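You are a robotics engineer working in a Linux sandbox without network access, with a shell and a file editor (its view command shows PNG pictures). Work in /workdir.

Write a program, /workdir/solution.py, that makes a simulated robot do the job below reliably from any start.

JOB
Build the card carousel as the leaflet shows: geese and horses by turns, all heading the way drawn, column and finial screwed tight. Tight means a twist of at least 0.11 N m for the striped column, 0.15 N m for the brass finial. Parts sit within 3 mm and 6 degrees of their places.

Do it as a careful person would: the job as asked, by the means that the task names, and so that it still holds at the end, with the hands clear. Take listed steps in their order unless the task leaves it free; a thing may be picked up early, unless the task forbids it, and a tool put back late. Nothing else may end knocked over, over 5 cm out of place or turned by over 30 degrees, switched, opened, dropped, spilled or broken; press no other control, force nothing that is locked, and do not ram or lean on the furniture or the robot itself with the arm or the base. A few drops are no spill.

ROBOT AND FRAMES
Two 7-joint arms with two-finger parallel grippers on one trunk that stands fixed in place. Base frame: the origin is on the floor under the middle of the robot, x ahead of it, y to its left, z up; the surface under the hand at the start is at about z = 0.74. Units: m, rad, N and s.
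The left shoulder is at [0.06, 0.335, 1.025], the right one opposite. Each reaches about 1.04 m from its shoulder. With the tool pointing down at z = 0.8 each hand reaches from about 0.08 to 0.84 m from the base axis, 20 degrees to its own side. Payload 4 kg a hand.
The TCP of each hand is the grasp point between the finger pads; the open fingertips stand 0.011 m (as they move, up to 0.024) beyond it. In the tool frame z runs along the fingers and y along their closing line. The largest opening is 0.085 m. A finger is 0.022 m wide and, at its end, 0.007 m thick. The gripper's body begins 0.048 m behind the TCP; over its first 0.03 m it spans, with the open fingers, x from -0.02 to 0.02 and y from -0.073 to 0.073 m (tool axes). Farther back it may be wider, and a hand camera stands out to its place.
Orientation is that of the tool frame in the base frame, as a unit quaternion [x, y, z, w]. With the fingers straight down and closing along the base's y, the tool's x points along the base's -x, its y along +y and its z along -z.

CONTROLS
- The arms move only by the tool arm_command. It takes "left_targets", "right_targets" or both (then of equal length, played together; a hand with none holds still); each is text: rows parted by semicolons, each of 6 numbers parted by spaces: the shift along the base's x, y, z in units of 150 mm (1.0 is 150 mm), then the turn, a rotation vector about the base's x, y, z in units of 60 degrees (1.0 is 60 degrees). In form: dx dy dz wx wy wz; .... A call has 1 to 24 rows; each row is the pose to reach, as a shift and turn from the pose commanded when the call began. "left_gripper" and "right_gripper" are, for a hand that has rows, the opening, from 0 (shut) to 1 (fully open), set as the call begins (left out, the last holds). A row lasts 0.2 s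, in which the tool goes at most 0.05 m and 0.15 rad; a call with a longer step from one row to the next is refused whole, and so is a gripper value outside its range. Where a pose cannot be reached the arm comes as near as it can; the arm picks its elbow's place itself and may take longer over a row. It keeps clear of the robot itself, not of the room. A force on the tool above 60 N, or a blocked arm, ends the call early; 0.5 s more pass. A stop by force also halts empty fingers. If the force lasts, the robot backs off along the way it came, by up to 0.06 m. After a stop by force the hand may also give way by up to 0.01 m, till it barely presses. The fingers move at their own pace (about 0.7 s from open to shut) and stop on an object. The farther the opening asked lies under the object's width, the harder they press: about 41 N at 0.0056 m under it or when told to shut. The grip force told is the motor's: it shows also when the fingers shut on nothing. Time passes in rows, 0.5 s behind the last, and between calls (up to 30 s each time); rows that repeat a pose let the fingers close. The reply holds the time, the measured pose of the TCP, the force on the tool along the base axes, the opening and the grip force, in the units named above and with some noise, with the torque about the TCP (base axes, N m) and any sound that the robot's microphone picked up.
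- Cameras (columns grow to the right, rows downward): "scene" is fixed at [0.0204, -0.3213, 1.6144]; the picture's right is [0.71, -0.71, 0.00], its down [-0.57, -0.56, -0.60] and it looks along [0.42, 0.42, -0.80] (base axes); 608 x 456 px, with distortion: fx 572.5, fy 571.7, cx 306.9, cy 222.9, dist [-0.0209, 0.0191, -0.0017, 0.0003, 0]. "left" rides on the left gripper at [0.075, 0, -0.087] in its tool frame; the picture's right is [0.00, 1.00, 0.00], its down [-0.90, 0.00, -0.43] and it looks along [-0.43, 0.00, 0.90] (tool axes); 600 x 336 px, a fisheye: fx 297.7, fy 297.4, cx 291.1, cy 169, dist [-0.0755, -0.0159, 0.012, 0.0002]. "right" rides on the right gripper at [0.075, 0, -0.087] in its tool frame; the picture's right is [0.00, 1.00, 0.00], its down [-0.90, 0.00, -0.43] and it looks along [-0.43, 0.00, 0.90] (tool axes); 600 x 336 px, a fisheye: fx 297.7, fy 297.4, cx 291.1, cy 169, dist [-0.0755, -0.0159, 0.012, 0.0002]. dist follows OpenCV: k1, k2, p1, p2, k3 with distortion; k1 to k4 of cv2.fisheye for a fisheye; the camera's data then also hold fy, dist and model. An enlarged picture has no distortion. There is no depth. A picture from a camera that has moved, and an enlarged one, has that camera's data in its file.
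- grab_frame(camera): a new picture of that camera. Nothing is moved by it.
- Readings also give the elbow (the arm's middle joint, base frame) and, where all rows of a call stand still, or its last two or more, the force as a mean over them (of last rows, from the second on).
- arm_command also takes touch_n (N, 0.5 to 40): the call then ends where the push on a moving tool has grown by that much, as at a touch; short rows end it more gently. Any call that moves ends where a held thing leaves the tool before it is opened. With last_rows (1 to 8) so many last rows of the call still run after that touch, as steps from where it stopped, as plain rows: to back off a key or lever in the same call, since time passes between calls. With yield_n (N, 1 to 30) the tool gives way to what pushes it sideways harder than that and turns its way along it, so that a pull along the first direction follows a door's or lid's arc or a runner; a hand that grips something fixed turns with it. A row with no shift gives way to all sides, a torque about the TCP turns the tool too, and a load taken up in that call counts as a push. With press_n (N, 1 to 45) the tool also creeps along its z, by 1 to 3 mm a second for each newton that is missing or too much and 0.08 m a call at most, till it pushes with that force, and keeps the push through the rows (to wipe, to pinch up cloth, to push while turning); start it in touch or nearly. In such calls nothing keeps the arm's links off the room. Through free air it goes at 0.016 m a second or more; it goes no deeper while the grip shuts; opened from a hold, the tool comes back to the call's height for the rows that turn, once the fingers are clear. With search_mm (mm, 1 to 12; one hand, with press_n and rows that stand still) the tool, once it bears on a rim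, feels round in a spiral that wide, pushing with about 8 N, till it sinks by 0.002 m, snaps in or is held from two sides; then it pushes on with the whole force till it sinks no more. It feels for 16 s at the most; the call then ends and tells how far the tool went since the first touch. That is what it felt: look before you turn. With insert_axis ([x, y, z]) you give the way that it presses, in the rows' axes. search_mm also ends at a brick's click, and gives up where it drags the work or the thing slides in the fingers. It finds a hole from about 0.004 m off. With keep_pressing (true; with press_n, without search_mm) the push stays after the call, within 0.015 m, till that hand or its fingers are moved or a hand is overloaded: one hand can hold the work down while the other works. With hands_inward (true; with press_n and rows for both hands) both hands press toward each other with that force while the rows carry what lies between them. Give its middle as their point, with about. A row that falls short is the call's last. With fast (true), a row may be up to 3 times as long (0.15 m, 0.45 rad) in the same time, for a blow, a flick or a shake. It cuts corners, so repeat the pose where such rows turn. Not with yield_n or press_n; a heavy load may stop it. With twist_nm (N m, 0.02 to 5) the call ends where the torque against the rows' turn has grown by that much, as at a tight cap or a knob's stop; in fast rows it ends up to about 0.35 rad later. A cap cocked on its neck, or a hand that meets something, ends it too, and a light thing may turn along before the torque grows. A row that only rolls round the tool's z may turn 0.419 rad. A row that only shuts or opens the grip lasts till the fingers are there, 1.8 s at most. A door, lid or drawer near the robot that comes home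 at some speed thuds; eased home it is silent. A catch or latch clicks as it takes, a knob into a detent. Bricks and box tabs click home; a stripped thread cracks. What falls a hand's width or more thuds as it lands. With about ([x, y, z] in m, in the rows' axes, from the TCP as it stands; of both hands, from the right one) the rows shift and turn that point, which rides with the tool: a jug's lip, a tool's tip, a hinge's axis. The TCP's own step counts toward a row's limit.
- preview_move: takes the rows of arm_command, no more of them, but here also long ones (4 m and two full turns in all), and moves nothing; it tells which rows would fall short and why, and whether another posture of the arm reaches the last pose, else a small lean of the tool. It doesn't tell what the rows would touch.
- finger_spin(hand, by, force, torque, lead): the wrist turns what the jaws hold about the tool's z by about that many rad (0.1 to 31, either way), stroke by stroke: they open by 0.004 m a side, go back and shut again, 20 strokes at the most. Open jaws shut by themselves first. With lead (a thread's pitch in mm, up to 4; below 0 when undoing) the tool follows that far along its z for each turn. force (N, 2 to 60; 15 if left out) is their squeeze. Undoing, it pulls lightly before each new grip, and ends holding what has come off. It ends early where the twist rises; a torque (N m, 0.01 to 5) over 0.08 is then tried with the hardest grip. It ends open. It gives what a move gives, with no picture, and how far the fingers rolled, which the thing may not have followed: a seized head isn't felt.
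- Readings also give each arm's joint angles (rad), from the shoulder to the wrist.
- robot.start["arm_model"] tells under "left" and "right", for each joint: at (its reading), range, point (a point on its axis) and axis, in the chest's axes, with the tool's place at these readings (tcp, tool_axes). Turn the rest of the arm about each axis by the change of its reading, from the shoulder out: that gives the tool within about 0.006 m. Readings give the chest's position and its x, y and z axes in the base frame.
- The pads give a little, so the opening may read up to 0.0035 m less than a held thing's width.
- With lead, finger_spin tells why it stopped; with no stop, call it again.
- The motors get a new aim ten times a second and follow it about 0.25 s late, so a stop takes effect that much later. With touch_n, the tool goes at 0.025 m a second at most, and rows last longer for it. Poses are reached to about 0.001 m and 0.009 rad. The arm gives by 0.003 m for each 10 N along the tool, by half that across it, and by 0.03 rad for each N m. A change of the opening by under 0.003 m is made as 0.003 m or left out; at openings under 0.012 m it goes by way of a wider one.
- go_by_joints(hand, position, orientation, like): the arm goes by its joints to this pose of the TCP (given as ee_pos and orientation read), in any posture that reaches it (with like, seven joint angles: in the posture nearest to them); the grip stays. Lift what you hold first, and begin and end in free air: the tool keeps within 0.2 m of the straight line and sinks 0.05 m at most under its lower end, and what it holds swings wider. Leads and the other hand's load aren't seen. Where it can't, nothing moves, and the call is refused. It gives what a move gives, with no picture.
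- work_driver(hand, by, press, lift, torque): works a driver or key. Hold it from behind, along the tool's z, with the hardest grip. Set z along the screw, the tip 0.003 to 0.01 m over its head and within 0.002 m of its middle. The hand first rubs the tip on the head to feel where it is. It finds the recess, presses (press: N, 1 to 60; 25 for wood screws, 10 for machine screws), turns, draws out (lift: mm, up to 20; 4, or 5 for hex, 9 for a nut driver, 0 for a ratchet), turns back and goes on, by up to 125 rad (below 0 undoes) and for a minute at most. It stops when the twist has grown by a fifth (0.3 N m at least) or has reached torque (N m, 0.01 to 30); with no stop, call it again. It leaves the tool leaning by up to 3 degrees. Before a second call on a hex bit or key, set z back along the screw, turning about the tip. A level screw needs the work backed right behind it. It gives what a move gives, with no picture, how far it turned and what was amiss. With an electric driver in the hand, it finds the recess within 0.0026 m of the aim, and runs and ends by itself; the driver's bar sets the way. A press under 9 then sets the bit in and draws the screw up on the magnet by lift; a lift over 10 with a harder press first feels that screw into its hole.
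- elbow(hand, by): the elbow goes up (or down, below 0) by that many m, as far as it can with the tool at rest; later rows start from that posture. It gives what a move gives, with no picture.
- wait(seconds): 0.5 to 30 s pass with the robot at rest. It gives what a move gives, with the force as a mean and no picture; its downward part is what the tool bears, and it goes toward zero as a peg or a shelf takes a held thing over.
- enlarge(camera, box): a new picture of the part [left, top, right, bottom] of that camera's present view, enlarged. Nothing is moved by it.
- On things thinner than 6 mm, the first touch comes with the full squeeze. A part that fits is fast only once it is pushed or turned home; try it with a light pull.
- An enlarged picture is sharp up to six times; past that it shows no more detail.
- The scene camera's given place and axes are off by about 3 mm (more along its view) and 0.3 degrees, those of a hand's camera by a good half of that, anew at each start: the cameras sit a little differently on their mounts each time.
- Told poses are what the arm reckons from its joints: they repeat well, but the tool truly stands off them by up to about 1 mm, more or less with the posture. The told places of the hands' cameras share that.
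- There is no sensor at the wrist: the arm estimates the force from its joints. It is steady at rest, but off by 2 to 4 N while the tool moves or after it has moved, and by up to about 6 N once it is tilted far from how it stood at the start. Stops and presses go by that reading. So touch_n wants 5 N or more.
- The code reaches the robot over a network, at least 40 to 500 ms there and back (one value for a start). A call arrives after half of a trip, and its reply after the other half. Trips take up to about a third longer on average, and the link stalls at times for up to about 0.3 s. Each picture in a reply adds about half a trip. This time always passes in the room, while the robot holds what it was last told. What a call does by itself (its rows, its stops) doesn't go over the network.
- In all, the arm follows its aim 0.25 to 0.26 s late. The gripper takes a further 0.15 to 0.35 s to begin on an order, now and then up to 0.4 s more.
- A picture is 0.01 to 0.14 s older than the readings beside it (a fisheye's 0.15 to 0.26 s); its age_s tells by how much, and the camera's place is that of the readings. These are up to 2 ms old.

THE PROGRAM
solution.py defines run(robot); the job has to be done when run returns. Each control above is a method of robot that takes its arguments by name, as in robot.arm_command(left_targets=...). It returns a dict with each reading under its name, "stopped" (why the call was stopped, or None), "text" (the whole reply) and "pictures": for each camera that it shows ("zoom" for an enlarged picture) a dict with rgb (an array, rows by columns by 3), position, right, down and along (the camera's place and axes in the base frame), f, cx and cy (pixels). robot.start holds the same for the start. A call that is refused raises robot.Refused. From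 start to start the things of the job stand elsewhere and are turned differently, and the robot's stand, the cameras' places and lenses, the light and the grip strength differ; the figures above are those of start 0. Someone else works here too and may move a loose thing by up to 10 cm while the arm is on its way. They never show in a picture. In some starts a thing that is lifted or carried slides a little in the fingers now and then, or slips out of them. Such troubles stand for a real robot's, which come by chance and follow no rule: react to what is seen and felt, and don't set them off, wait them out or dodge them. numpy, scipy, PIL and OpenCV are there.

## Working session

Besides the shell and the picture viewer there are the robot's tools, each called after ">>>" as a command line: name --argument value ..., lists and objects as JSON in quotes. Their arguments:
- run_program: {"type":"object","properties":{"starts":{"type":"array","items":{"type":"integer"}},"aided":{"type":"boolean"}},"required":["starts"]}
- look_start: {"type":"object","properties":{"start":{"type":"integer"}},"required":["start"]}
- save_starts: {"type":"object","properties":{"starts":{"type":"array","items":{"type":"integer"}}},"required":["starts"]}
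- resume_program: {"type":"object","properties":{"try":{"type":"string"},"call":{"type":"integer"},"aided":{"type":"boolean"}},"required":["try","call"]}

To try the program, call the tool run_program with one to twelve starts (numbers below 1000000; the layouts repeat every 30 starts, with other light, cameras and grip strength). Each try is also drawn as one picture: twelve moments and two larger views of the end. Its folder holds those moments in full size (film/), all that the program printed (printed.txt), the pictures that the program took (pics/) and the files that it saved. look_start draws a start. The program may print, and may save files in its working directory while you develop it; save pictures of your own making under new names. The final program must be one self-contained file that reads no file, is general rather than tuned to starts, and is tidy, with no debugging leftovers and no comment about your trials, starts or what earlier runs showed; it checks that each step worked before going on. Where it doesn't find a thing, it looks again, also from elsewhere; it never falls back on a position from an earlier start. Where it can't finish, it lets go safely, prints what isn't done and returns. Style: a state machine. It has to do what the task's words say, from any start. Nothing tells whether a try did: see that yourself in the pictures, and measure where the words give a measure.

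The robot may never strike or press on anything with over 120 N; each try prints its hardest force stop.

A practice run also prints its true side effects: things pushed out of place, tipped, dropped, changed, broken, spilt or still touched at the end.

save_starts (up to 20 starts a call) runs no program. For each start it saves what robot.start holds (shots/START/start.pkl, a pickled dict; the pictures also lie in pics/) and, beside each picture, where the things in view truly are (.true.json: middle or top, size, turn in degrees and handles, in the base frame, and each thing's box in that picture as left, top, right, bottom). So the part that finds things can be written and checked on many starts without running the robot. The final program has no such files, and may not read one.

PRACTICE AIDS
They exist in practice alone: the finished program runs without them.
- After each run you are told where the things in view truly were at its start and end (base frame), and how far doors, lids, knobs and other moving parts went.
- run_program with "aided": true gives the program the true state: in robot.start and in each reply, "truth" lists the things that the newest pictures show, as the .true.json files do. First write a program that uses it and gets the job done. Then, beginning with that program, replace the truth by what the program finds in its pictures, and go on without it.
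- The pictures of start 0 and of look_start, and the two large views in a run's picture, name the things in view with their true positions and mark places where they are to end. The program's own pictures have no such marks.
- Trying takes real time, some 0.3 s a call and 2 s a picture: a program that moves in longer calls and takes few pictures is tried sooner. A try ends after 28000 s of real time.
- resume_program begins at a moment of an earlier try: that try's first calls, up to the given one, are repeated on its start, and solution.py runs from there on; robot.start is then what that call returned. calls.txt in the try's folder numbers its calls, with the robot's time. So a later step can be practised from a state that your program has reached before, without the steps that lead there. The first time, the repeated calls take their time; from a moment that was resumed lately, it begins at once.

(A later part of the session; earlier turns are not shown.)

```bash
cd /workdir && cat src/45_eyes.py; ls runs/069_start129 | grep "f18[345]\|f19[3-9]"
```

```text
# ---------------------------------------------------------------- looking

SURVEY_STATIONS = [(0.42, 0.17, 0), (0.42, 0.17, -25), (0.58, 0.17, -30), (0.50, 0.36, -25)]  # x, |y|, tilt
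GLIMPSED, SEEN, FIGURE_SEEN, WELL_SEEN = 0.33, 0.45, 0.58, 0.7  # shares of an outline that have an edge on them


class Eyes:
    """Looks with the hands' cameras, and keeps up to date where things are thought to be."""

    def __init__(self, planner):
        self.planner, self.pilot, self.hands, self.room = planner, planner.pilot, planner.hands, planner.room
        self.surveys = 0
        self.views = []  # of the last survey, each with the hand that took it

    def overlook(self):
        """Takes whole pictures of the table with the free hands, each time from other places."""
        free = [hand for hand in self.hands if not self.room.load_of(hand)]
        middle = self.room.mat.p[1] if self.room.mat else 0.0
        elsewhere = middle * EY + 0.04 * min(self.surveys, 1) * heading(2.4 * self.surveys)
        self.surveys, self.views = self.surveys + 1, []
        for hand in free:
            sides = (hand.sense,) if len(free) == 2 else (hand.sense, -0.5 * hand.sense)
            for x, y, tilt in [(x, side * y, tilt) for side in sides for x, y, tilt in SURVEY_STATIONS]:
                choice = self.planner.station(hand, elsewhere + [x, y, 1.12], tilt * DEG)
                if choice:
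                    self.pilot.travel(hand, choice[1])
                    if hand.width < FULL_OPENING - 3 * MM:
                        hand.grip(FULL_OPENING)
                    self.views.append((hand, hand.glance()))

    def read_views(self, sought):
        if not self.views:
            raise Trouble("no hand gets a view of the table")
        casts = {hand: colour_cast([view for other, view in self.views if other is hand]) for hand in dict(self.views)}
        for hand, view in self.views:
            view.set_mount(hand.mount_error)
        self.room.read(Survey([view for _, view in self.views], [casts[hand] for hand, _ in self.views]), sought)

    def calibrate(self, hand):
        """Looks at the base from all sides, to learn how the camera sits on this hand."""
        base, views, poses = self.room.parts[0], [], []
        top = base.pose.point(BASE_HEIGHT * EZ)
        around = bearing(top - SHOULDER[hand.side]) + hand.sense * degrees(40, 321, 56)
        for yaw, tilts in zip(around, 3 * [(0, -15), (25, 12, 0)]):
            choice = self.planner.viewpoint([hand], top, 0.05, yaws=yaw + degrees(-20, 21, 10), tilts=tilts)
            if choice:
                self.pilot.travel(hand, choice[2])
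                views.append(hand.look(top, BASE_RADIUS + 12 * MM))
                pose, support = find(views[-1:], base_shape, base.pose, leeway(9, 9, 7, (0.6, 0.6, 0)))
                if support < SEEN:
                    raise Trouble("the base is not where it was seen")
                poses.append(pose)
        if len(views) < 3:
            raise Trouble(f"the {hand.side} hand cannot look at the base from enough sides")
        self.room.move_carousel(Pose(at_height(hand.calibrate(views, base_shape, poses, MAT_Z).p, 0)))

    def from_two_sides(self, part, size):
        """Enlarged pictures of all within this size about a part's middle; a mounted one's carousel is measured too."""
        hands, views = self.hands, []
        while len(views) < 2:
            choice = self.planner.viewpoint(hands, part.middle, size, part, views and views[0])
            if not choice:
                raise Trouble(f"no hand can look at the {part.kind.name}")
            _, hand, pose = choice
            self.pilot.travel(hand, pose)
            if part.mounted and not views:
                self.locate_carousel(hand)
            hands = [hand]
            views.append(hand.look(part.middle, size + (8 if part.mounted else 20) * MM))
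        return views

    @staticmethod
    def fit_best(views, kind, guesses, pose, support):
        """Tries to better a fit from one guess after another, until the part is well seen."""
        for guess, spans in guesses:
            if support < WELL_SEEN:
                found = find(views, kind.shape, guess, spans, guess @ Pose(kind.middle))
                pose, support = found if found[1] > support else (pose, support)
        return pose, support

    @staticmethod
    def fit_freely(views, kind, pose, support):
        """From the best fit of a part as it ought to stand, the same or a clearly better one in any attitude."""
        spans = leeway(4, 4, 5, (8, 8, 6 if kind.period else 0))
        while True:
            free, free_support = find(views, kind.shape, pose, spans, pose @ Pose(kind.middle))
            if free_support < support + 0.08:
                return pose, support
            pose, support = free, free_support

    def examine(self, part):
        """Measures a loose part that has been spotted; returns whether it is there."""
        kind, views = part.kind, self.from_two_sides(part, part.kind.size)
        pose, support = part.pose, 0.0
        for guesses in (kind.guesses, kind.guesses, kind.second_guesses):
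            pose, support = self.fit_best(views, kind, guesses(pose), pose, support)
        pose, support = self.fit_freely(views, kind, pose, support)
        rivals = [fit(views, other.shape, pose, leeway(1, 1, 1), pose)[1] for other in FIGURES
                  if kind in FIGURES and other is not kind]
        if support < (max(FIGURE_SEEN, *rivals) if rivals else SEEN):
            return False
        part.pose = pose
        self.room.fit_leaflet_behind(part)
        return True

    def inspect(self, part):
        """Where a mounted part truly is; None if it is not seen near its seat."""
        kind, views = part.kind, self.from_two_sides(part, part.kind.size)
        lean = 6 if kind.foot else 0
        spans = leeway(2, 2, 0, (lean, lean if kind is FLAG else 0, 6 if kind.period else 0))
        pose, support = find(views, kind.shape, part.pose, spans, part.pose @ Pose(5 * MM * EZ))
        pose, support = self.fit_freely(views, kind, pose, support)
        return pose if support > GLIMPSED else None

    @staticmethod
    def in_its_seat(views, part):
        """Fits a mounted figure, which may lean as far as its slot lets it."""
        return find(views, part.kind.shape, part.pose, leeway(1, 1, 0, (6, 0, 0)), part.pose @ Pose(5 * MM * EZ))

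    def doubtful_figures(self):
        """The mounted figures that are not plainly seen to stand upright."""
        views = self.from_two_sides(self.room.mounted(COLUMN)[0], BASE_RADIUS + 10 * MM)
        fits = {part: self.in_its_seat(views, part) for part in self.room.mounted(*FIGURES)}
        return [part for part, (pose, support) in fits.items() if support < 0.4 or pose.lean > UPRIGHT]

    def missing_figures(self):
        """The figures that are not seen in their seats from any side, below the canopy."""
        room, views, figures = self.room, [], self.room.mounted(*FIGURES)
        middle, canopy = at_height(room.carousel.p, figures[0].middle[2]), room.mounted(CANOPY)[0]
        for yaw in np.array([50, 90, 130, -50, -90, -130]) * DEG:
            choice = self.planner.viewpoint(self.hands, middle, BASE_RADIUS, yaws=yaw + degrees(-20, 21, 10),
                                            tilts=(45, 35))
            if choice:
                self.pilot.travel(*choice[1:])
                views.append(choice[1].look(middle, BASE_RADIUS + 10 * MM))
                views[-1].blind(canopy.pose.point(CANOPY.surface))
        if not views:
            raise Trouble("no hand can look under the canopy")
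        riders = joined(*[moved(part.kind.shape, room.carousel.inverse() @ part.pose) for part in figures])
        room.move_carousel(find(views, riders, room.carousel, leeway(3, 3, 0, (0, 0, 60)))[0])
        return [part for part in figures if not any(self.in_its_seat([view], part)[1] > SEEN for view in views)]

    def last_look(self, hand, part):
        """Measures once more where a part is, from right above it.

        Of a flat part that is seen edge on, only the place and heading of its plane are measured.
        """
        kind, view = part.kind, hand.look(part.middle, part.kind.size + 12 * MM)
        frame = Pose(part.middle).spun(bearing(hand.pose.R[:, 1]) - np.pi / 2)
        edge_on = kind.foot and abs(dot(hand.pose.R[:, 1], part.pose.R[:, 1])) > 0.7
        spans = leeway(0 if edge_on else 5, 5, 0, (0, 0, 4 if kind.period or part.lying else 0))
        pose, support = find([view], kind.shape, part.pose, spans, frame)
        if support < GLIMPSED:
            raise Trouble(f"the {kind.name} is not where it was seen")
        part.pose = pose

    def look_past_load(self, hand, point, radius):
        view, load = hand.look(point, radius), self.room.load_of(hand)
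        if load:
            view.blind(load.pose(view.tool).point(load.part.kind.surface))
        return view

    def locate_carousel(self, hand):
        """Measures where the carousel stands and how its deck is turned."""
        widest = self.room.widest()
        disc = self.room.carousel.shifted(widest.seat * EZ)
        view = self.look_past_load(hand, disc.point(10 * MM * EZ), CANOPY_RADIUS + 15 * MM)
        spans = leeway(9, 9, 0, (0, 0, 29 if widest is DECK else 0))
        pose, support = find([view], self.room.carousel_shape(), disc, spans)
        if support < GLIMPSED:
            raise Trouble("the carousel is not where it was seen")
        self.room.move_carousel(pose.shifted(-widest.seat * EZ))

    def sight(self, mouth):
        """Looks past the load at the carousel; mouth is where the load must go in, in the carousel's frame."""
        room, load = self.room, self.room.load
        tool = room.carousel @ mouth @ load.grip.tool
        choice = self.planner.sighting(tool.R, at_height(room.carousel.p, mouth.p[2]))
        if not choice:
            raise Trouble(f"the carousel cannot be seen past the {load.part.kind.name}")
        self.pilot.travel(load.hand, choice[1])
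        self.locate_carousel(load.hand)
        if load.part.kind not in FIGURES:
            if not self.measure_mouth(self.look_past_load(load.hand, room.carousel.point(mouth.p), 20 * MM), mouth, 3):
                raise Trouble(f"the place for the {load.part.kind.name} is not seen")

    def measure_mouth(self, view, mouth, span):
        """Corrects the carousel's place by the shaft's tip, hole or slot that the load must meet, if that is seen."""
        due = self.room.carousel @ mouth
        pose, support = find([view], self.room.load.part.kind.socket, due, leeway(span, span))
        if support > 0.5:
            self.room.move_carousel(self.room.carousel.shifted(pose.p - due.p))
        return support > 0.5

    def measure_foot(self, mouth):
        """Measures the foot of a slim load and the mouth below it, from one place."""
        load = self.room.load
        kind, view = load.part.kind, load.hand.look(load.pose().p - 8 * MM * EZ, 25 * MM)
        self.measure_mouth(view, mouth, 1.6)
        if load.edge_on:
            found = find([view], kind.foot, load.pose(view.tool), leeway(12, 2.5), blank=kind.beyond_foot)
            self.note_load(view, *found)
        else:
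            self.measure_load()

    def measure_load(self):
        """Measures how the load sits in the fingers."""
        load, kind = self.room.load, self.room.load.part.kind
        view = load.hand.look(load.pose().point(kind.middle), kind.size + 10 * MM)
        pads = view.tool @ Pose(10 * MM * EZ)
        askew = 4 if kind.foot else 0.6
        found = find([view], kind.shape, load.pose(view.tool), leeway(4, 0.8, 2, (askew, 3, askew - 0.6)), pads)
        if found[1] < WELL_SEEN:
            slid = find([view], kind.shape, load.pose(view.tool), leeway(8, 0.8, 10, (askew, 15, askew - 0.6)), pads)
            found = slid if slid[1] > found[1] + 0.08 else found
        self.note_load(view, *found)

    def note_load(self, view, pose, support):
        if support < GLIMPSED:
            raise Trouble(f"the {self.room.load.part.kind.name} is not seen in the fingers")
        self.room.load.place_at(pose, view.tool)
f183_flag_fit_best.jpg
f183_flag_fit_best.pkl
f184_flag_fit_freely.jpg
f185_flag_fit_best.jpg
f185_flag_fit_best.pkl
f193_flag_fit_best.jpg
f193_flag_fit_best.pkl
f194_flag_fit_freely.jpg
f195_flag_last_look.jpg
f195_flag_last_look.pkl
f196_flag_locate_carousel.jpg
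f196_flag_locate_carousel.pkl
f197_flag_measure_mouth.jpg
f197_flag_measure_mouth.pkl
f198_flag_measure_mouth.jpg
f198_flag_measure_mouth.pkl
f199_flag_measure_load.jpg
f199_flag_measure_load.pkl
```

```bash
cd /workdir && python tools/mont.py out/m.png 2 700 runs/069_start129/f185_flag_fit_best.jpg runs/069_start129/f193_flag_fit_best.jpg runs/069_start129/f195_flag_last_look.jpg runs/069_start129/f199_flag_measure_load.jpg; cat tools/mont.py; grep -n "def flag_shape" -B2 -A22 src/20_shapes.py; grep -n FLAG_ src/00_head.py
```

```text
import sys,cv2,numpy as np
# mont.py out cols size [flip] files...
out,cols,size=sys.argv[1],int(sys.argv[2]),int(sys.argv[3]); fs=sys.argv[4:]
flip=fs[0]=='flip'
if flip: fs=fs[1:]
ims=[]
for f in fs:
    im=cv2.imread(f)
    if flip: im=im[::-1,::-1].copy()
    h,w=im.shape[:2]; s=size/w
    im=cv2.resize(im,(size,int(round(h*s))),interpolation=cv2.INTER_AREA if s<1 else cv2.INTER_CUBIC)
    cv2.putText(im,f.split('/')[-1][:-4],(3,12),0,0.45,(0,255,255),1)
    ims.append(im)
H=max(i.shape[0] for i in ims)
ims=[np.pad(i,((0,H-i.shape[0]),(0,0),(0,0))) for i in ims]
while len(ims)%cols: ims.append(ims[0]*0)
cv2.imwrite(out,np.vstack([np.hstack(ims[i:i+cols]) for i in range(0,len(ims),cols)]))
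109-
110-
111:def flag_shape(eye):
112-    pennant = card(in_plane((2.5, 23.9), (25.5, 31.9), (2.5, 39.9)), 1.2 * MM, 2 * MM)
113-    return np.concatenate([flanks(eye, FLAG_RADIUS, 13 * MM, FLAG_LENGTH - 2 * MM, 14), pennant(eye),
114-                           facing_arc(eye, FLAG_LENGTH - MM, FLAG_RADIUS, 8, far=eye[2] > FLAG_LENGTH)])
115-
116-
117-def flag_foot_shape(eye):
118-    return np.concatenate([flanks(eye, FLAG_RADIUS, 2 * MM, 20 * MM, 10), facing_arc(eye, 1.5 * MM, FLAG_RADIUS, 12)])
119-
120-
121-def beyond_flag_foot(eye):
122-    return flanks(eye, FLAG_RADIUS, -6 * MM, -2 * MM, 5)
44:FLAG_RADIUS, FLAG_LENGTH = 2.5 * MM, 57 * MM
54:FLAG_DEPTH = 13 * MM
```

View /workdir/out/m.png

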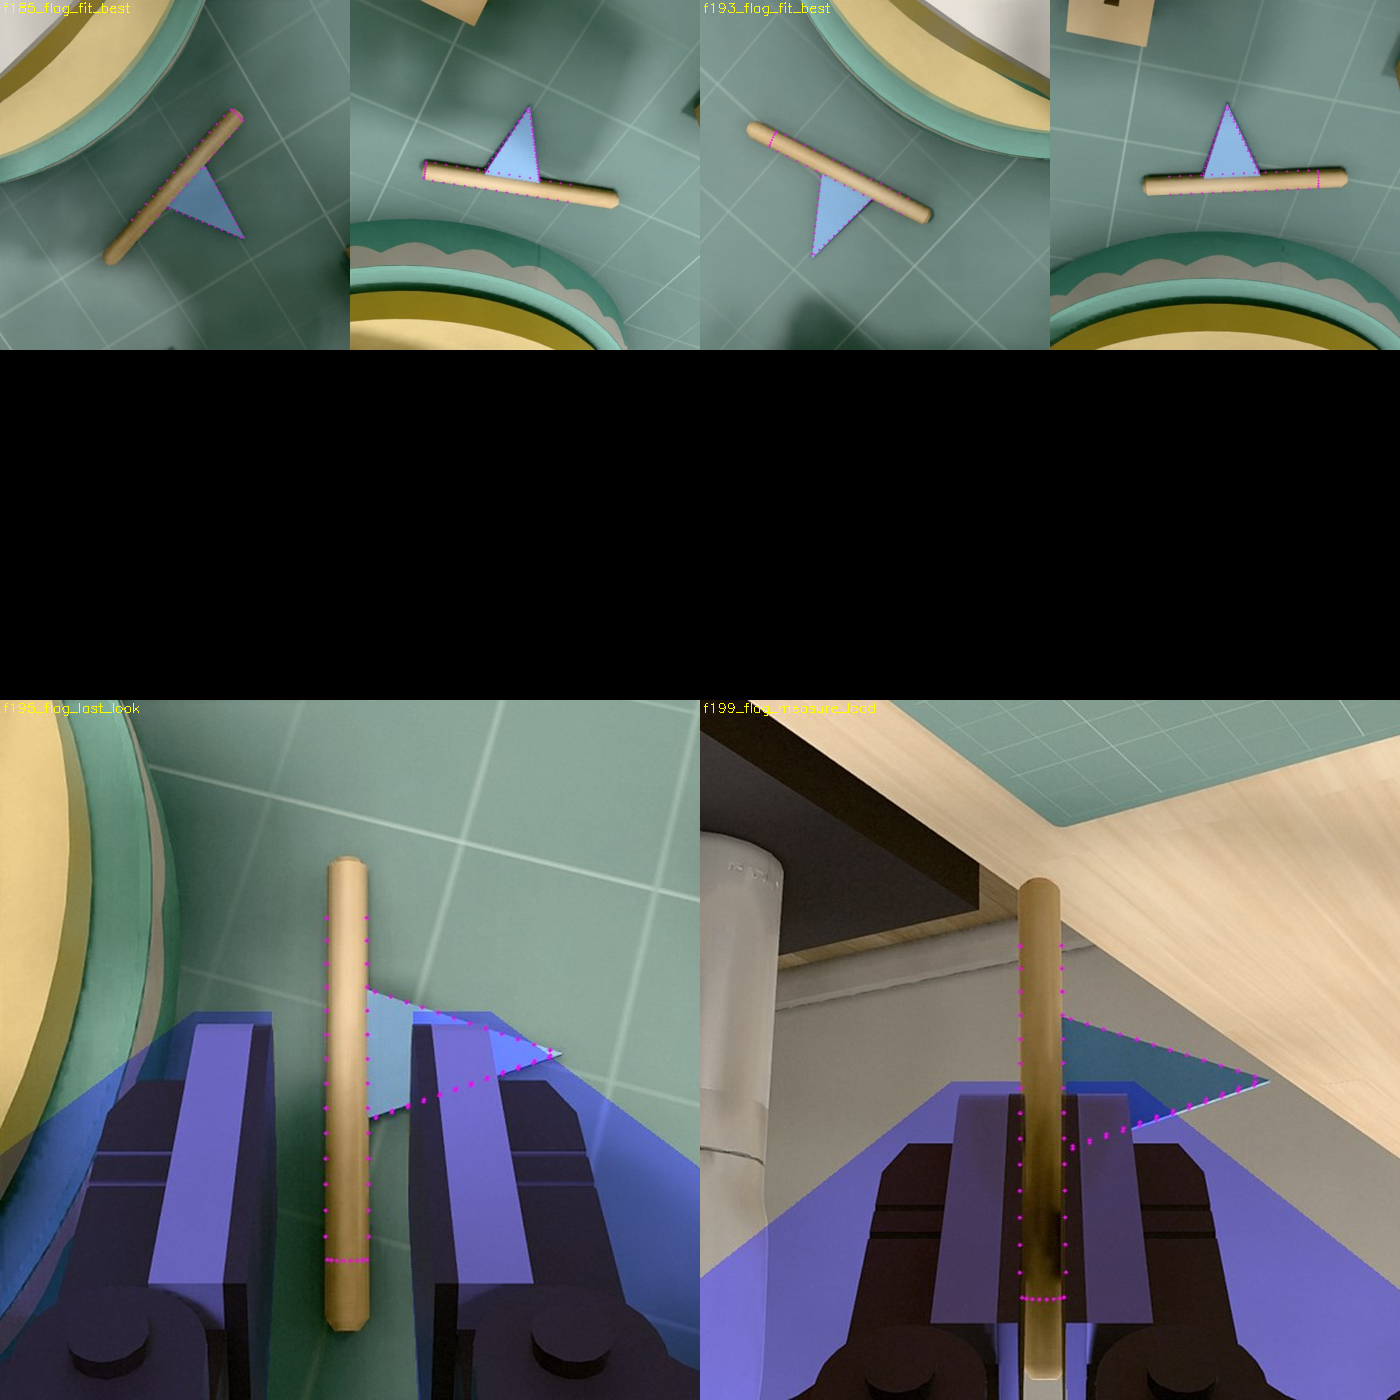

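```bash
cd /workdir && grep -n "TROUBLE\|DROP\|TRUTH" runs/069_start145/log.txt | cut -c1-200 | head -8; n=$(grep -n "DROP" runs/069_start145/log.txt | tail -1 | cut -d: -f1); sed -n "$((n-2)),\$p" runs/069_start145/log.txt | grep -v "preview \|glance\|JOINTS\|gripper\|'hand'\|truth" | cut -c1-190 | head -50
```

```text
344:[485 1142s] DROP canopy [568.3 -17.5 947. ]
347:[488 1147s] !! TROUBLE the left arm did not get through: the held thing left the tool (injected)
352:[507 1171s]    TRUTH [([0.563, 0.022, 0.929], -178.0, 0), ([0.563, 0.022, 0.969], -178.0, 0), ([0.567, -0.017, 0.97], -178.0, 0), ([0.532, 0.092, 0.775], -132.0, 149), ([0.541, 0.086, 0.775], -118
364:[513 1207s] !! TROUBLE no room for the right hand
368:[532 1233s]    TRUTH [([0.541, 0.086, 0.775], -118.0, 149)]
409:[566 1349s] !! TROUBLE the canopy is not in sight
412:[584 1375s]    TRUTH [([0.541, 0.086, 0.775], -118.0, 149)]
453:[624 1514s] !! TROUBLE the canopy is not in sight
[482 1136s]    f120_canopy_locate_carousel sup 0.57 p [579.7 -93.8 773. ] loc [-0.4 -0.5  0. ] rot [0.  0.  0.7] 
[483 1139s]    f121_canopy_measure_mouth sup 0.91 p [579.6 -94.4 925. ] loc [ 0.6 -0.1  0. ] rot [ 0.  0. -0.] 
[485 1142s] DROP canopy [568.3 -17.5 947. ]
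[488 1147s] !! TROUBLE the left arm did not get through: the held thing left the tool (injected)
[488 1147s] == RECOVER canopy 9 t=1121 previews 223
[488 1147s] == SURVEY canopy 9 t=1121 previews 223
[507 1171s]    TRUTH [([0.563, 0.022, 0.929], -178.0, 0), ([0.563, 0.022, 0.969], -178.0, 0), ([0.567, -0.017, 0.97], -178.0, 0), ([0.532, 0.092, 0.775], -132.0, 149), ([0.541, 0.086, 0.775]
[507 1183s]    mat [523. -95. 749.] 1 leaflet [ 745. -113.  740.] -4 base [581. -95. 780.]; canopy [580. -94. 896.]; finial [ 429. -259.  762.]; flag [ 449. -341.  778.]
[507 1183s] == FIND canopy 9 t=1150 previews 240
[512 1201s]    f122_canopy_fit_best sup 0.33 p [571.9 -96.3 864. ] loc [ 1.7 -7.8 -8. ] rot [ -2.4 -17.3   0. ] TRUE d[ -32.  175. -112.] tilt 149 yaw -118.0 (est lean 17.5 yaw -89)
[512 1201s]    f123_canopy_fit_best sup 0.45 p [582.  -94.2 749. ] loc [-0.1  2.4 -0. ] rot [ 0.  0. -0.] TRUE d[-41. 180.   2.] tilt 149 yaw -118.0 (est lean 0.0 yaw -88)
[512 1201s]    f124_canopy_fit_best sup 0.46 p [582.  -94.2 749. ] loc [-0. -0. -0.] rot [ 0.  0. -0.] TRUE d[-41. 180.   2.] tilt 149 yaw -118.0 (est lean 0.0 yaw -88)
[512 1203s]    f125_canopy_fit_best sup 0.52 p [579.8 -89.9 760.6] loc [-4.4 -2.1 11.6] rot [-4.4  6.4 -0. ] TRUE d[-41. 179.  -9.] tilt 149 yaw -118.0 (est lean 7.8 yaw -88)
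[512 1203s]    f126_canopy_fit_freely sup 0.48 p [579.6 -90.2 761.7] loc [ 0.2 -0.3  1. ] rot [ 0.3 -1.1  0. ] TRUE d[-40. 178. -10.] tilt 149 yaw -118.0 (est lean 6.7 yaw -88)
[512 1203s] == PICK canopy 9 t=1177 previews 244
[512 1206s]    plan 0.18 w24 o36 right z [-0.08, 0.11, -0.99] x [0.23, 0.97, 0.09]
[513 1207s] !! TROUBLE no room for the right hand
[513 1207s] == RECOVER canopy 9 t=1183 previews 246
[513 1207s] == SURVEY canopy 9 t=1183 previews 246
[532 1233s]    TRUTH [([0.541, 0.086, 0.775], -118.0, 149)]
[532 1244s]    mat [523. -95. 749.] 1 leaflet [ 745. -113.  740.] -4 base [579. -93. 780.]; canopy [503.  57. 773.]; finial [ 429. -259.  762.]; flag [ 449. -341.  778.]
[532 1244s] == FIND canopy 9 t=1217 previews 264
[539 1265s]    f127_canopy_fit_best sup 0.24 p [513.   60.3 749. ] loc [10.   3.3  0. ] rot [0. 0. 0.] TRUE d[28. 26.  2.] tilt 149 yaw -118.0 (est lean 0.0 yaw 0)
[539 1266s]    f128_canopy_fit_best sup 0.33 p [520.5  54.  762.4] loc [17.5 -3.  13.4] rot [  4.3 -19.4  -0. ] TRUE d[ 29.  34. -10.] tilt 149 yaw -118.0 (est lean 19.9 yaw 1)
[539 1268s]    f129_canopy_fit_best sup 0.31 p [514.1  50.  767.6] loc [-4.2 -3.5  7.3] rot [  7.2 -11.3  -0. ] TRUE d[ 39.  41. -13.] tilt 149 yaw -118.0 (est lean 32.8 yaw 4)
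[539 1268s]    f130_canopy_fit_best sup 0.25 p [522.1  53.5 749. ] loc [9.7 1.2 0. ] rot [ 0.  0. -0.] TRUE d[19. 32.  2.] tilt 149 yaw -118.0 (est lean 0.0 yaw 1)
[539 1269s]    f131_canopy_fit_freely sup 0.37 p [517.8  53.9 765.9] loc [-1.4  0.2  4.1] rot [ 5.8 -6.3  0. ] TRUE d[ 34.  36. -12.] tilt 149 yaw -118.0 (est lean 27.6 yaw 3)
[543 1277s]    f132_canopy_fit_best sup 0.30 p [502.  103.8 749. ] loc [9.  8.8 0. ] rot [0. 0. 0.] TRUE d[ 39. -18.   2.] tilt 149 yaw -118.0 (est lean 0.0 yaw 0)
[543 1279s]    f133_canopy_fit_best sup 0.41 p [492.   91.4 762. ] loc [-1.  -3.6 13. ] rot [-19.6 -19.6   0.1] TRUE d[ 57. -13.  -8.] tilt 149 yaw -118.0 (est lean 27.7 yaw -3)
[543 1280s]    f134_canopy_fit_best sup 0.35 p [488.3  96.3 756.8] loc [-4.9  6.1 -1.8] rot [-0.9 -9.8  0. ] TRUE d[ 64. -18.  -1.] tilt 149 yaw -118.0 (est lean 35.9 yaw -4)
[543 1281s]    f135_canopy_fit_best sup 0.31 p [494.2 104.4 749. ] loc [9.8 5.7 0. ] rot [ 0.  0. -0.] TRUE d[ 47. -18.   2.] tilt 149 yaw -118.0 (est lean 0.0 yaw -3)
[543 1281s]    f136_canopy_fit_freely sup 0.38 p [492.   93.6 764.8] loc [1.1 1.1 3.2] rot [-3.  -2.9 -0. ] TRUE d[ 58. -17. -10.] tilt 149 yaw -118.0 (est lean 31.9 yaw -5)
[548 1293s]    f137_canopy_fit_best sup 0.38 p [535.2  71.1 805.9] loc [-11.8   8.1   3.7] rot [10.3 14.6  0. ] TRUE d[ 23.  24. -44.] tilt 149 yaw -118.0 (est lean 56.4 yaw -148)
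[548 1293s]    f138_canopy_fit_best sup 0.22 p [515.1  52.2 749. ] loc [5.4 9.7 0. ] rot [0. 0. 0.] TRUE d[26. 34.  2.] tilt 149 yaw -118.0 (est lean 0.0 yaw -140)
[548 1294s]    f139_canopy_fit_best sup 0.36 p [535.2  71.1 805.9] loc [ 0. -0. -0.] rot [-0. -0.  0.] TRUE d[ 23.  24. -44.] tilt 149 yaw -118.0 (est lean 56.3 yaw -148)
[548 1294s]    f140_canopy_fit_best sup 0.16 p [515.6  49.2 749. ] loc [ 8.3  9.6 -0. ] rot [0. 0. 0.] TRUE d[25. 37.  2.] tilt 149 yaw -118.0 (est lean 0.0 yaw -148)
[548 1295s]    f141_canopy_fit_freely sup 0.37 p [535.2  71.1 806. ] loc [-0.1  0.   0. ] rot [ 0.1 -0.  -0. ] TRUE d[ 23.  24. -44.] tilt 149 yaw -118.0 (est lean 56.4 yaw -148)
[553 1305s]    f142_canopy_fit_best sup 0.30 p [515.1  26.2 749. ] loc [-9.9 -6.8  0. ] rot [0. 0. 0.] TRUE d[26. 60.  2.] tilt 149 yaw -118.0 (est lean 0.0 yaw 0)
[553 1307s]    f143_canopy_fit_best sup 0.44 p [531.   31.6 744. ] loc [ 6.  -1.4 -5. ] rot [ 19.  -20.2  -0.1] TRUE d[18. 62. 10.] tilt 149 yaw -118.0 (est lean 27.7 yaw 3)
[553 1307s]    f144_canopy_fit_best sup 0.32 p [531.3  23.4 749. ] loc [ 8.4 -1.1  0. ] rot [ 0.  0. -0.] TRUE d[10. 63.  2.] tilt 149 yaw -118.0 (est lean 0.0 yaw 3)
[553 1309s]    f145_canopy_fit_best sup 0.35 p [533.2  28.4 750.5] loc [ 4.4 -1.1  6.1] rot [11.  10.2 -0. ] TRUE d[11. 70.  4.] tilt 149 yaw -118.0 (est lean 31.3 yaw 7)
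[553 1310s]    f146_canopy_fit_freely sup 0.32 p [527.1  35.5 748. ] loc [-2.5  5.2  3.7] rot [ 4.3 -4.   0. ] TRUE d[23. 60.  7.] tilt 149 yaw -118.0 (est lean 33.5 yaw 5)
[558 1322s]    f147_canopy_fit_best sup 0.25 p [523.3  14.5 798.7] loc [ 4.5 14.5 -8.3] rot [13.1  1.7  0. ] TRUE d[  1.  71. -41.] tilt 149 yaw -118.0 (est lean 44.3 yaw 11)
[558 1322s]    f148_canopy_fit_best sup 0.29 p [543.9  10.1 749. ] loc [0.  3.3 0. ] rot [ 0.  0. -0.] TRUE d[-3. 76.  2.] tilt 149 yaw -118.0 (est lean 0.0 yaw 20)
[558 1322s]    f149_canopy_fit_best sup 0.26 p [543.6  10.7 749. ] loc [-0.1  0.7  0. ] rot [ 0.  0. -0.] TRUE d[-3. 75.  2.] tilt 149 yaw -118.0 (est lean 0.0 yaw 20)
[558 1324s]    f150_canopy_fit_best sup 0.30 p [541.9  17.2 750.8] loc [0.6 7.4 1.8] rot [ 14.1 -18.1  -0. ] TRUE d[ 4. 77.  2.] tilt 149 yaw -118.0 (est lean 23.0 yaw 22)
[558 1325s]    f151_canopy_fit_freely sup 0.33 p [542.1  17.1 750.8] loc [ 0.1 -0.2  0. ] rot [-0.1 -0.1 -0. ] TRUE d[ 4. 77.  2.] tilt 149 yaw -118.0 (est lean 22.9 yaw 22)
[562 1335s]    f152_canopy_fit_best sup 0.36 p [563.  -41.4 847.9] loc [-16.1  -6.8   2. ] rot [ 8.  17.6  0. ] TRUE d[-40. 117. -85.] tilt 149 yaw -118.0 (est lean 59.0 yaw 34)
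[562 1335s]    f153_canopy_fit_best sup 0.32 p [578.2 -25.7 749. ] loc [-5.  -4.6  0. ] rot [0. 0. 0.] TRUE d[-37. 112.   2.] tilt 149 yaw -118.0 (est lean 0.0 yaw 40)
[562 1336s]    f154_canopy_fit_best sup 0.36 p [567.7 -49.1 842.4] loc [ 3.8 -9.5 -2.8] rot [0.6 1.6 0. ] TRUE d[-45. 125. -79.] tilt 149 yaw -118.0 (est lean 60.6 yaw 33)
```

```bash
cd /workdir && grep -n "TROUBLE\|DROP\|   truth" runs/069_start147/log.txt | cut -c1-220 | tail -32; tail -45 runs/069_start147/screw.txt | cut -c1-260
```

```text
250:[356 844s] !! TROUBLE the left arm did not get through: the held thing left the tool (injected)
261:[379 889s]    truth [('dec', 786, 0), ('goo', 824, 0), ('goo', 834, 0), ('goo', 824, 0)]
322:[427 1151s] !! TROUBLE the goose is not in sight
328:[446 1202s]    truth [('dec', 786, 0), ('goo', 824, 0), ('goo', 834, 0), ('goo', 824, 0)]
405:[484 1494s] !! TROUBLE the goose is not in sight
413:[503 1547s]    truth [('dec', 786, 0), ('goo', 824, 0), ('goo', 834, 0), ('goo', 824, 0)]
469:[541 1799s] !! TROUBLE the goose is not in sight
477:[560 1852s]    truth [('dec', 786, 0), ('goo', 824, 0), ('goo', 834, 0), ('goo', 824, 0)]
555:[628 2173s]    truth [('dec', 786, 0), ('goo', 824, 0)]
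580:[661 2248s]    truth [('dec', 786, 0), ('goo', 824, 0)]
590:[674 2281s] !! TROUBLE the right arm did not get through: stopped in row 8 (right hand): the held thing left the tool; the commanded pose is now the measured one
599:[696 2322s]    truth [('dec', 786, 0), ('goo', 824, 0)]
625:[726 2407s]    truth [('dec', 786, 0), ('goo', 824, 0), ('hor', 824, 0)]
650:[764 2497s]    truth [('dec', 786, 0), ('goo', 824, 0), ('hor', 824, 0)]
686:[812 2625s] !! TROUBLE the goose does not sit in its place
693:[831 2664s]    truth [('dec', 786, 0), ('goo', 824, 0), ('hor', 824, 0), ('hor', 824, 0), ('hor', 824, 0)]
730:[858 2800s] !! TROUBLE the right arm did not get through: stopped in row 4 (right hand): the held thing left the tool; the commanded pose is now the measured one
738:[879 2843s]    truth [('dec', 786, 0), ('goo', 824, 0), ('hor', 824, 0), ('hor', 824, 1), ('hor', 824, 0)]
751:[897 2922s]    truth [('dec', 786, 0), ('goo', 824, 0), ('goo', 824, 4), ('goo', 824, 0), ('hor', 824, 0), ('hor', 824, 0), ('hor', 824, 0), ('hor', 824, 1), ('hor', 824, 0), ('hor', 824, 3)]
763:[913 2985s]    truth [('dec', 786, 0), ('goo', 824, 4), ('goo', 824, 0), ('goo', 824, 0), ('hor', 824, 1), ('hor', 824, 0), ('hor', 824, 0), ('hor', 824, 0), ('hor', 824, 0), ('hor', 824, 0)]
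775:[929 3048s]    truth [('dec', 786, 0), ('goo', 824, 0), ('goo', 824, 0), ('goo', 824, 0), ('hor', 824, 0), ('hor', 824, 0), ('hor', 824, 0), ('hor', 824, 0), ('hor', 824, 0), ('hor', 824, 1)]
802:[965 3149s]    truth [('dec', 786, 0), ('goo', 824, 0), ('goo', 824, 0), ('hor', 824, 0), ('hor', 824, 0), ('hor', 824, 0)]
814:[978 3210s]    truth [('dec', 786, 0), ('goo', 824, 0), ('goo', 824, 0), ('goo', 824, 4), ('goo', 824, 0), ('hor', 824, 0), ('hor', 824, 0), ('hor', 824, 0), ('hor', 824, 2), ('hor', 824, 0), ('hor', 824, 0)]
838:[1013 3299s]    truth [('dec', 786, 0), ('goo', 824, 4), ('goo', 824, 0), ('goo', 824, 0), ('hor', 824, 4), ('hor', 824, 0), ('hor', 824, 0)]
864:[1047 3378s]    truth [('dec', 786, 0), ('goo', 824, 4), ('goo', 824, 0), ('goo', 824, 0), ('hor', 824, 4), ('hor', 824, 0), ('hor', 824, 0)]
873:[1061 3411s] DROP finial [455.7 -50.9 923.7]
876:[1064 3417s] !! TROUBLE the left arm did not get through: the held thing left the tool (injected)
887:[1086 3452s]    truth [('dec', 786, 0), ('goo', 824, 4), ('goo', 824, 0), ('goo', 824, 0), ('hor', 824, 1), ('hor', 824, 0), ('hor', 824, 0)]
930:[1114 3539s]    truth [('dec', 786, 0), ('goo', 824, 4), ('goo', 824, 0), ('goo', 824, 0), ('hor', 824, 0), ('hor', 824, 0), ('hor', 824, 0)]
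949:[1139 3592s]    truth [('dec', 786, 0), ('goo', 824, 4), ('goo', 824, 0), ('goo', 824, 0), ('hor', 824, 0), ('hor', 824, 0), ('hor', 824, 0)]
1013:[1227 3963s]    truth [('dec', 786, 0), ('goo', 824, 0), ('goo', 824, 0), ('goo', 824, 0), ('hor', 824, 1), ('hor', 824, 0)]
1065:[1278 4107s]    truth [('dec', 786, 0), ('goo', 824, 0), ('goo', 824, 0), ('goo', 824, 0), ('hor', 824, 0), ('hor', 824, 0)]
1177 [] [509.4  16.5 949.6] [-0.1  0.4 -0.4]  [('base', [508, 16, 780], -113.0, 0), ('lumn', [508, 16, 865], -60.0, 0), ('nial', [508, 16, 937], 41.0, 0)] [0, 4, 0, 20, 1, 0]
1178 ['left_gripper'] [509.   16.5 949.7] [-2.5  0.4 -0.6]  [('base', [509, 16, 781], -113.0, 0), ('lumn', [509, 16, 866], -60.0, 0), ('nial', [509, 16, 937], 41.0, 0)] [0, 4, 0, 20, 0, 0]
1179 ['press_n'] [508.2  15.4 949. ] [-1.2 -1.2  4. ]  [('base', [509, 16, 781], -113.0, 0), ('lumn', [509, 16, 866], -60.0, 0), ('nial', [509, 16, 936], -146.0, 0)] [0, 4, 0, 20, 0, 0]
1180 ['left_gripper'] [508.1  15.2 948.9] [0.4 0.3 0.8]  [('base', [509, 16, 780], -113.0, 0), ('lumn', [509, 16, 865], -60.0, 0), ('nial', [509, 16, 936], -146.0, 0)] [0, 4, 0, 20, 0, 0]
1181 [] [508.8  16.4 946.5] [0.8 1.1 0.1]  [('base', [509, 16, 780], -113.0, 0), ('lumn', [509, 16, 865], -60.0, 0), ('nial', [509, 16, 936], -146.0, 0)] [0, 4, 0, 20, 0, 0]
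1182 [] [508.7  16.3 949.2] [-0.3  0.5  0.1]  [('base', [509, 16, 780], -113.0, 0), ('lumn', [509, 16, 865], -60.0, 0), ('nial', [509, 16, 936], -146.0, 0)] [0, 4, 0, 20, 0, 0]
1183 ['left_gripper'] [508.7  16.3 949.1] [-0.4  0.6  0.1]  [('base', [509, 16, 780], -113.0, 0), ('lumn', [509, 16, 865], -60.0, 0), ('nial', [509, 16, 936], -146.0, 0)] [0, 4, 0, 20, 0, 0]
1184 ['press_n'] [508.6  15.9 948.6] [-0.7 -0.3  2.5]  [('base', [509, 16, 780], -113.0, 0), ('lumn', [509, 16, 865], -60.0, 0), ('nial', [509, 16, 935], 26.0, 0)] [0, 4, 0, 21, 0, 0]
1185 ['left_gripper'] [508.9  17.1 946.4] [-0.6  1.1  0.6]  [('base', [509, 16, 780], -113.0, 0), ('lumn', [509, 16, 865], -60.0, 0), ('nial', [509, 16, 935], 26.0, 0)] [0, 4, 0, 21, 0, 0]
1186 [] [508.9  16.7 946.3] [-0.3  0.2  0.7]  [('base', [509, 16, 780], -113.0, 0), ('lumn', [509, 16, 865], -60.0, 0), ('nial', [509, 16, 935], 26.0, 0)] [0, 4, 0, 21, 0, 0]
1187 [] [508.9  16.8 949.7] [ 0.8 -0.1 -0.2]  [('base', [509, 16, 780], -113.0, 0), ('lumn', [509, 16, 865], -60.0, 0), ('nial', [509, 16, 935], 26.0, 0)] [0, 4, 0, 21, 0, 0]
1188 ['left_gripper'] [508.9  16.8 949.4] [-0.9  0.4  0.9]  [('base', [509, 16, 780], -113.0, 0), ('lumn', [509, 16, 865], -60.0, 0), ('nial', [509, 16, 935], 26.0, 0)] [0, 4, 0, 21, 0, 0]
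1189 ['press_n'] [508.5  15.7 948.8] [0.  0.8 4. ]  [('base', [509, 16, 780], -113.0, 0), ('lumn', [509, 16, 865], -60.0, 0), ('nial', [509, 16, 935], -162.0, 0)] [0, 4, 0, 22, 0, 0]
1190 ['left_gripper'] [508.8  16.6 946.7] [0.  1.2 1.6]  [('base', [509, 16, 780], -113.0, 0), ('lumn', [509, 16, 865], -60.0, 0), ('nial', [509, 16, 935], -162.0, 0)] [0, 4, 0, 22, 0, 0]
1191 [] [509.6  16.3 946.7] [-0.5  1.7  0.2]  [('base', [509, 16, 780], -113.0, 0), ('lumn', [509, 16, 865], -60.0, 0), ('nial', [509, 16, 935], -162.0, 0)] [0, 4, 0, 22, 0, 0]
1192 [] [508.3  16.6 950.3] [-0.1 -0.4  0.3]  [('base', [509, 16, 780], -113.0, 0), ('lumn', [509, 16, 865], -60.0, 0), ('nial', [509, 16, 935], -162.0, 0)] [0, 4, 0, 22, 0, 0]
1193 ['left_gripper'] [508.8  16.7 950.1] [ 1.5 -1.4  0.5]  [('base', [509, 16, 781], -113.0, 0), ('lumn', [509, 16, 866], -60.0, 0), ('nial', [509, 16, 935], -162.0, 0)] [0, 4, 0, 22, 0, 0]
1194 ['press_n'] [508.3  15.8 949.4] [-0.4 -1.3  3.4]  [('base', [509, 16, 780], -113.0, 0), ('lumn', [509, 16, 865], -60.0, 0), ('nial', [509, 16, 934], 10.0, 0)] [0, 4, 0, 22, 0, 0]
1195 ['left_gripper'] [507.9  15.9 947.3] [0.  0.4 0.8]  [('base', [509, 16, 780], -113.0, 0), ('lumn', [509, 16, 865], -60.0, 0), ('nial', [509, 16, 934], 10.0, 0)] [0, 4, 0, 22, 0, 0]
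1196 [] [507.7  16.  946.8] [-1.2  1.2 -0.7]  [('base', [509, 16, 780], -113.0, 0), ('lumn', [509, 16, 865], -60.0, 0), ('nial', [509, 16, 934], 10.0, 0)] [0, 4, 0, 22, 0, 0]
1197 [] [509.4  16.8 950.1] [-0.9  0.6 -1.5]  [('base', [509, 16, 780], -113.0, 0), ('lumn', [509, 16, 865], -60.0, 0), ('nial', [509, 16, 934], 10.0, 0)] [0, 4, 0, 22, 0, 0]
1198 ['left_gripper'] [509.   16.8 950. ] [-2.4  1.2 -1.3]  [('base', [509, 16, 781], -113.0, 0), ('lumn', [509, 16, 866], -60.0, 0), ('nial', [509, 16, 934], 10.0, 0)] [0, 4, 0, 22, 0, 0]
1199 ['press_n'] [508.6  15.7 949.4] [-1.8  0.1  4. ]  [('base', [509, 16, 780], -113.0, 0), ('lumn', [509, 16, 865], -60.0, 0), ('nial', [509, 16, 933], -175.0, 0)] [0, 4, 0, 23, 0, 0]
1200 ['left_gripper'] [508.6  15.7 949.4] [-0.3  0.8 -0.8]  [('base', [509, 16, 780], -113.0, 0), ('lumn', [509, 16, 865], -60.0, 0), ('nial', [509, 16, 933], -175.0, 0)] [0, 4, 0, 23, 0, 0]
1201 [] [509.4  16.9 946.9] [0.2 1.  0.4]  [('base', [509, 16, 780], -113.0, 0), ('lumn', [509, 16, 865], -60.0, 0), ('nial', [509, 16, 933], -175.0, 0)] [0, 4, 0, 23, 0, 0]
1202 [] [509.   15.5 949.1] [ 1.2 -0.3 -0.8]  [('base', [509, 16, 780], -113.0, 0), ('lumn', [509, 16, 865], -60.0, 0), ('nial', [509, 16, 933], -175.0, 0)] [0, 4, 0, 23, 0, 0]
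1203 ['left_gripper'] [508.8  15.5 949.2] [-0.2  0.2 -0.6]  [('base', [509, 16, 780], -113.0, 0), ('lumn', [509, 16, 865], -60.0, 0), ('nial', [509, 16, 933], -175.0, 0)] [0, 4, 0, 23, 0, 0]
1204 ['press_n'] [508.7  15.5 949.1] [-0.4  1.5  1.5]  [('base', [509, 16, 780], -113.0, 0), ('lumn', [509, 16, 865], -60.0, 0), ('nial', [509, 16, 933], -175.0, 0)] [0, 4, 0, 23, 0, 0]
1205 ['press_n'] [508.6  15.6 948.9] [-0.8 -0.3  3.4]  [('base', [509, 16, 780], -113.0, 0), ('lumn', [509, 16, 865], -60.0, 0), ('nial', [509, 16, 933], 178.0, 0)] [0, 4, 0, 23, 0, 0]
1206 ['press_n'] [508.6  15.8 949.1] [-0.7  0.6  1.3]  [('base', [509, 16, 780], -113.0, 0), ('lumn', [509, 16, 865], -60.0, 0), ('nial', [509, 16, 933], 160.0, 0)] [0, 4, 0, 23, 0, 0]
1207 ['press_n'] [508.7  16.1 948.8] [ 0.6 -0.8  3.3]  [('base', [509, 16, 780], -113.0, 0), ('lumn', [509, 16, 865], -60.0, 0), ('nial', [509, 16, 933], 159.0, 0)] [0, 4, 0, 23, 0, 0]
1208 ['press_n'] [509.   16.3 948.8] [-0.4  0.8  0.4]  [('base', [509, 16, 780], -113.0, 0), ('lumn', [509, 16, 865], -60.0, 0), ('nial', [509, 16, 933], 156.0, 0)] [0, 4, 0, 23, 0, 0]
1209 ['press_n'] [509.1  16.4 948.3] [-1.   0.5  3. ]  [('base', [509, 16, 780], -114.0, 0), ('lumn', [509, 16, 865], -60.0, 0), ('nial', [509, 16, 933], 155.0, 0)] [0, 4, 0, 24, 0, 0]
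1210 ['left_gripper'] [509.2  16.4 947.1] [-0.9 -0.5  1.3]  [('base', [509, 16, 780], -114.0, 0), ('lumn', [509, 16, 865], -60.0, 0), ('nial', [509, 16, 933], 155.0, 0)] [0, 4, 0, 24, 0, 0]
1211 [] [509.   16.  946.7] [-0.6 -0.1 -1.3]  [('base', [509, 16, 780], -114.0, 0), ('lumn', [509, 16, 865], -60.0, 0), ('nial', [509, 16, 933], 155.0, 0)] [0, 4, 0, 24, 0, 0]
1212 [] [509.   16.2 950. ] [ 0.3  0.6 -0.8]  [('base', [509, 16, 780], -114.0, 0), ('lumn', [509, 16, 865], -60.0, 0), ('nial', [509, 16, 933], 155.0, 0)] [0, 4, 0, 24, 0, 0]
1213 ['left_gripper'] [509.   16.3 949.9] [-0.1  1.  -0.8]  [('base', [509, 16, 780], -114.0, 0), ('lumn', [509, 16, 865], -60.0, 0), ('nial', [509, 16, 933], 155.0, 0)] [0, 4, 0, 24, 0, 0]
1214 ['press_n'] [509.   16.5 949.7] [-1.   0.1  1.5]  [('base', [509, 16, 780], -113.0, 0), ('lumn', [509, 16, 865], -60.0, 0), ('nial', [509, 16, 933], 155.0, 0)] [0, 4, 0, 24, 0, 0]
1215 ['press_n'] [509.2  16.5 949.5] [-0.9 -0.2  3.5]  [('base', [509, 16, 780], -113.0, 0), ('lumn', [509, 16, 865], -60.0, 0), ('nial', [509, 16, 933], 154.0, 0)] [0, 4, 0, 24, 0, 0]
1216 ['press_n'] [509.4  16.5 948.4] [-0.7  0.1  3.8]  [('base', [509, 16, 780], -114.0, 0), ('lumn', [509, 16, 865], -60.0, 0), ('nial', [509, 16, 933], 139.0, 0)] [0, 4, 0, 90, 0, 0]
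1217 ['left_gripper'] [509.5  16.4 946.2] [0.  0.4 0.3]  [('base', [509, 16, 780], -114.0, 0), ('lumn', [509, 16, 865], -60.0, 0), ('nial', [509, 16, 933], 139.0, 0)] [0, 4, 0, 90, 0, 0]
1218 ['left_gripper'] [509.5  16.5 946.4] [0.1 0.4 0.5]  [('base', [509, 16, 780], -114.0, 0), ('lumn', [509, 16, 865], -60.0, 0), ('nial', [509, 16, 933], 139.0, 0)] [0, 4, 0, 90, 0, 0]
1219 [] [509.3  16.  946.3] [ 0.3  1.9 -1.2]  [('base', [509, 16, 780], -119.0, 0), ('lumn', [509, 16, 865], -66.0, 0), ('nial', [509, 16, 933], 133.0, 0)] [0, 1, 0, 90, 0, 0]
1220 ['left_gripper'] [509.3  16.  946.4] [ 0.7  1.8 -0.6]  [('base', [509, 16, 780], -119.0, 0), ('lumn', [509, 16, 865], -66.0, 0), ('nial', [509, 16, 933], 133.0, 0)] [0, 0, 0, 90, 0, 0]
1221 [] [508.6  16.3 995.7] [-0.3  0.5  0.2]  [('base', [509, 16, 780], -119.0, 0), ('lumn', [509, 16, 865], -66.0, 0), ('nial', [509, 16, 933], 133.0, 0)] [0, 1, 0, 90, 0, 0]
```

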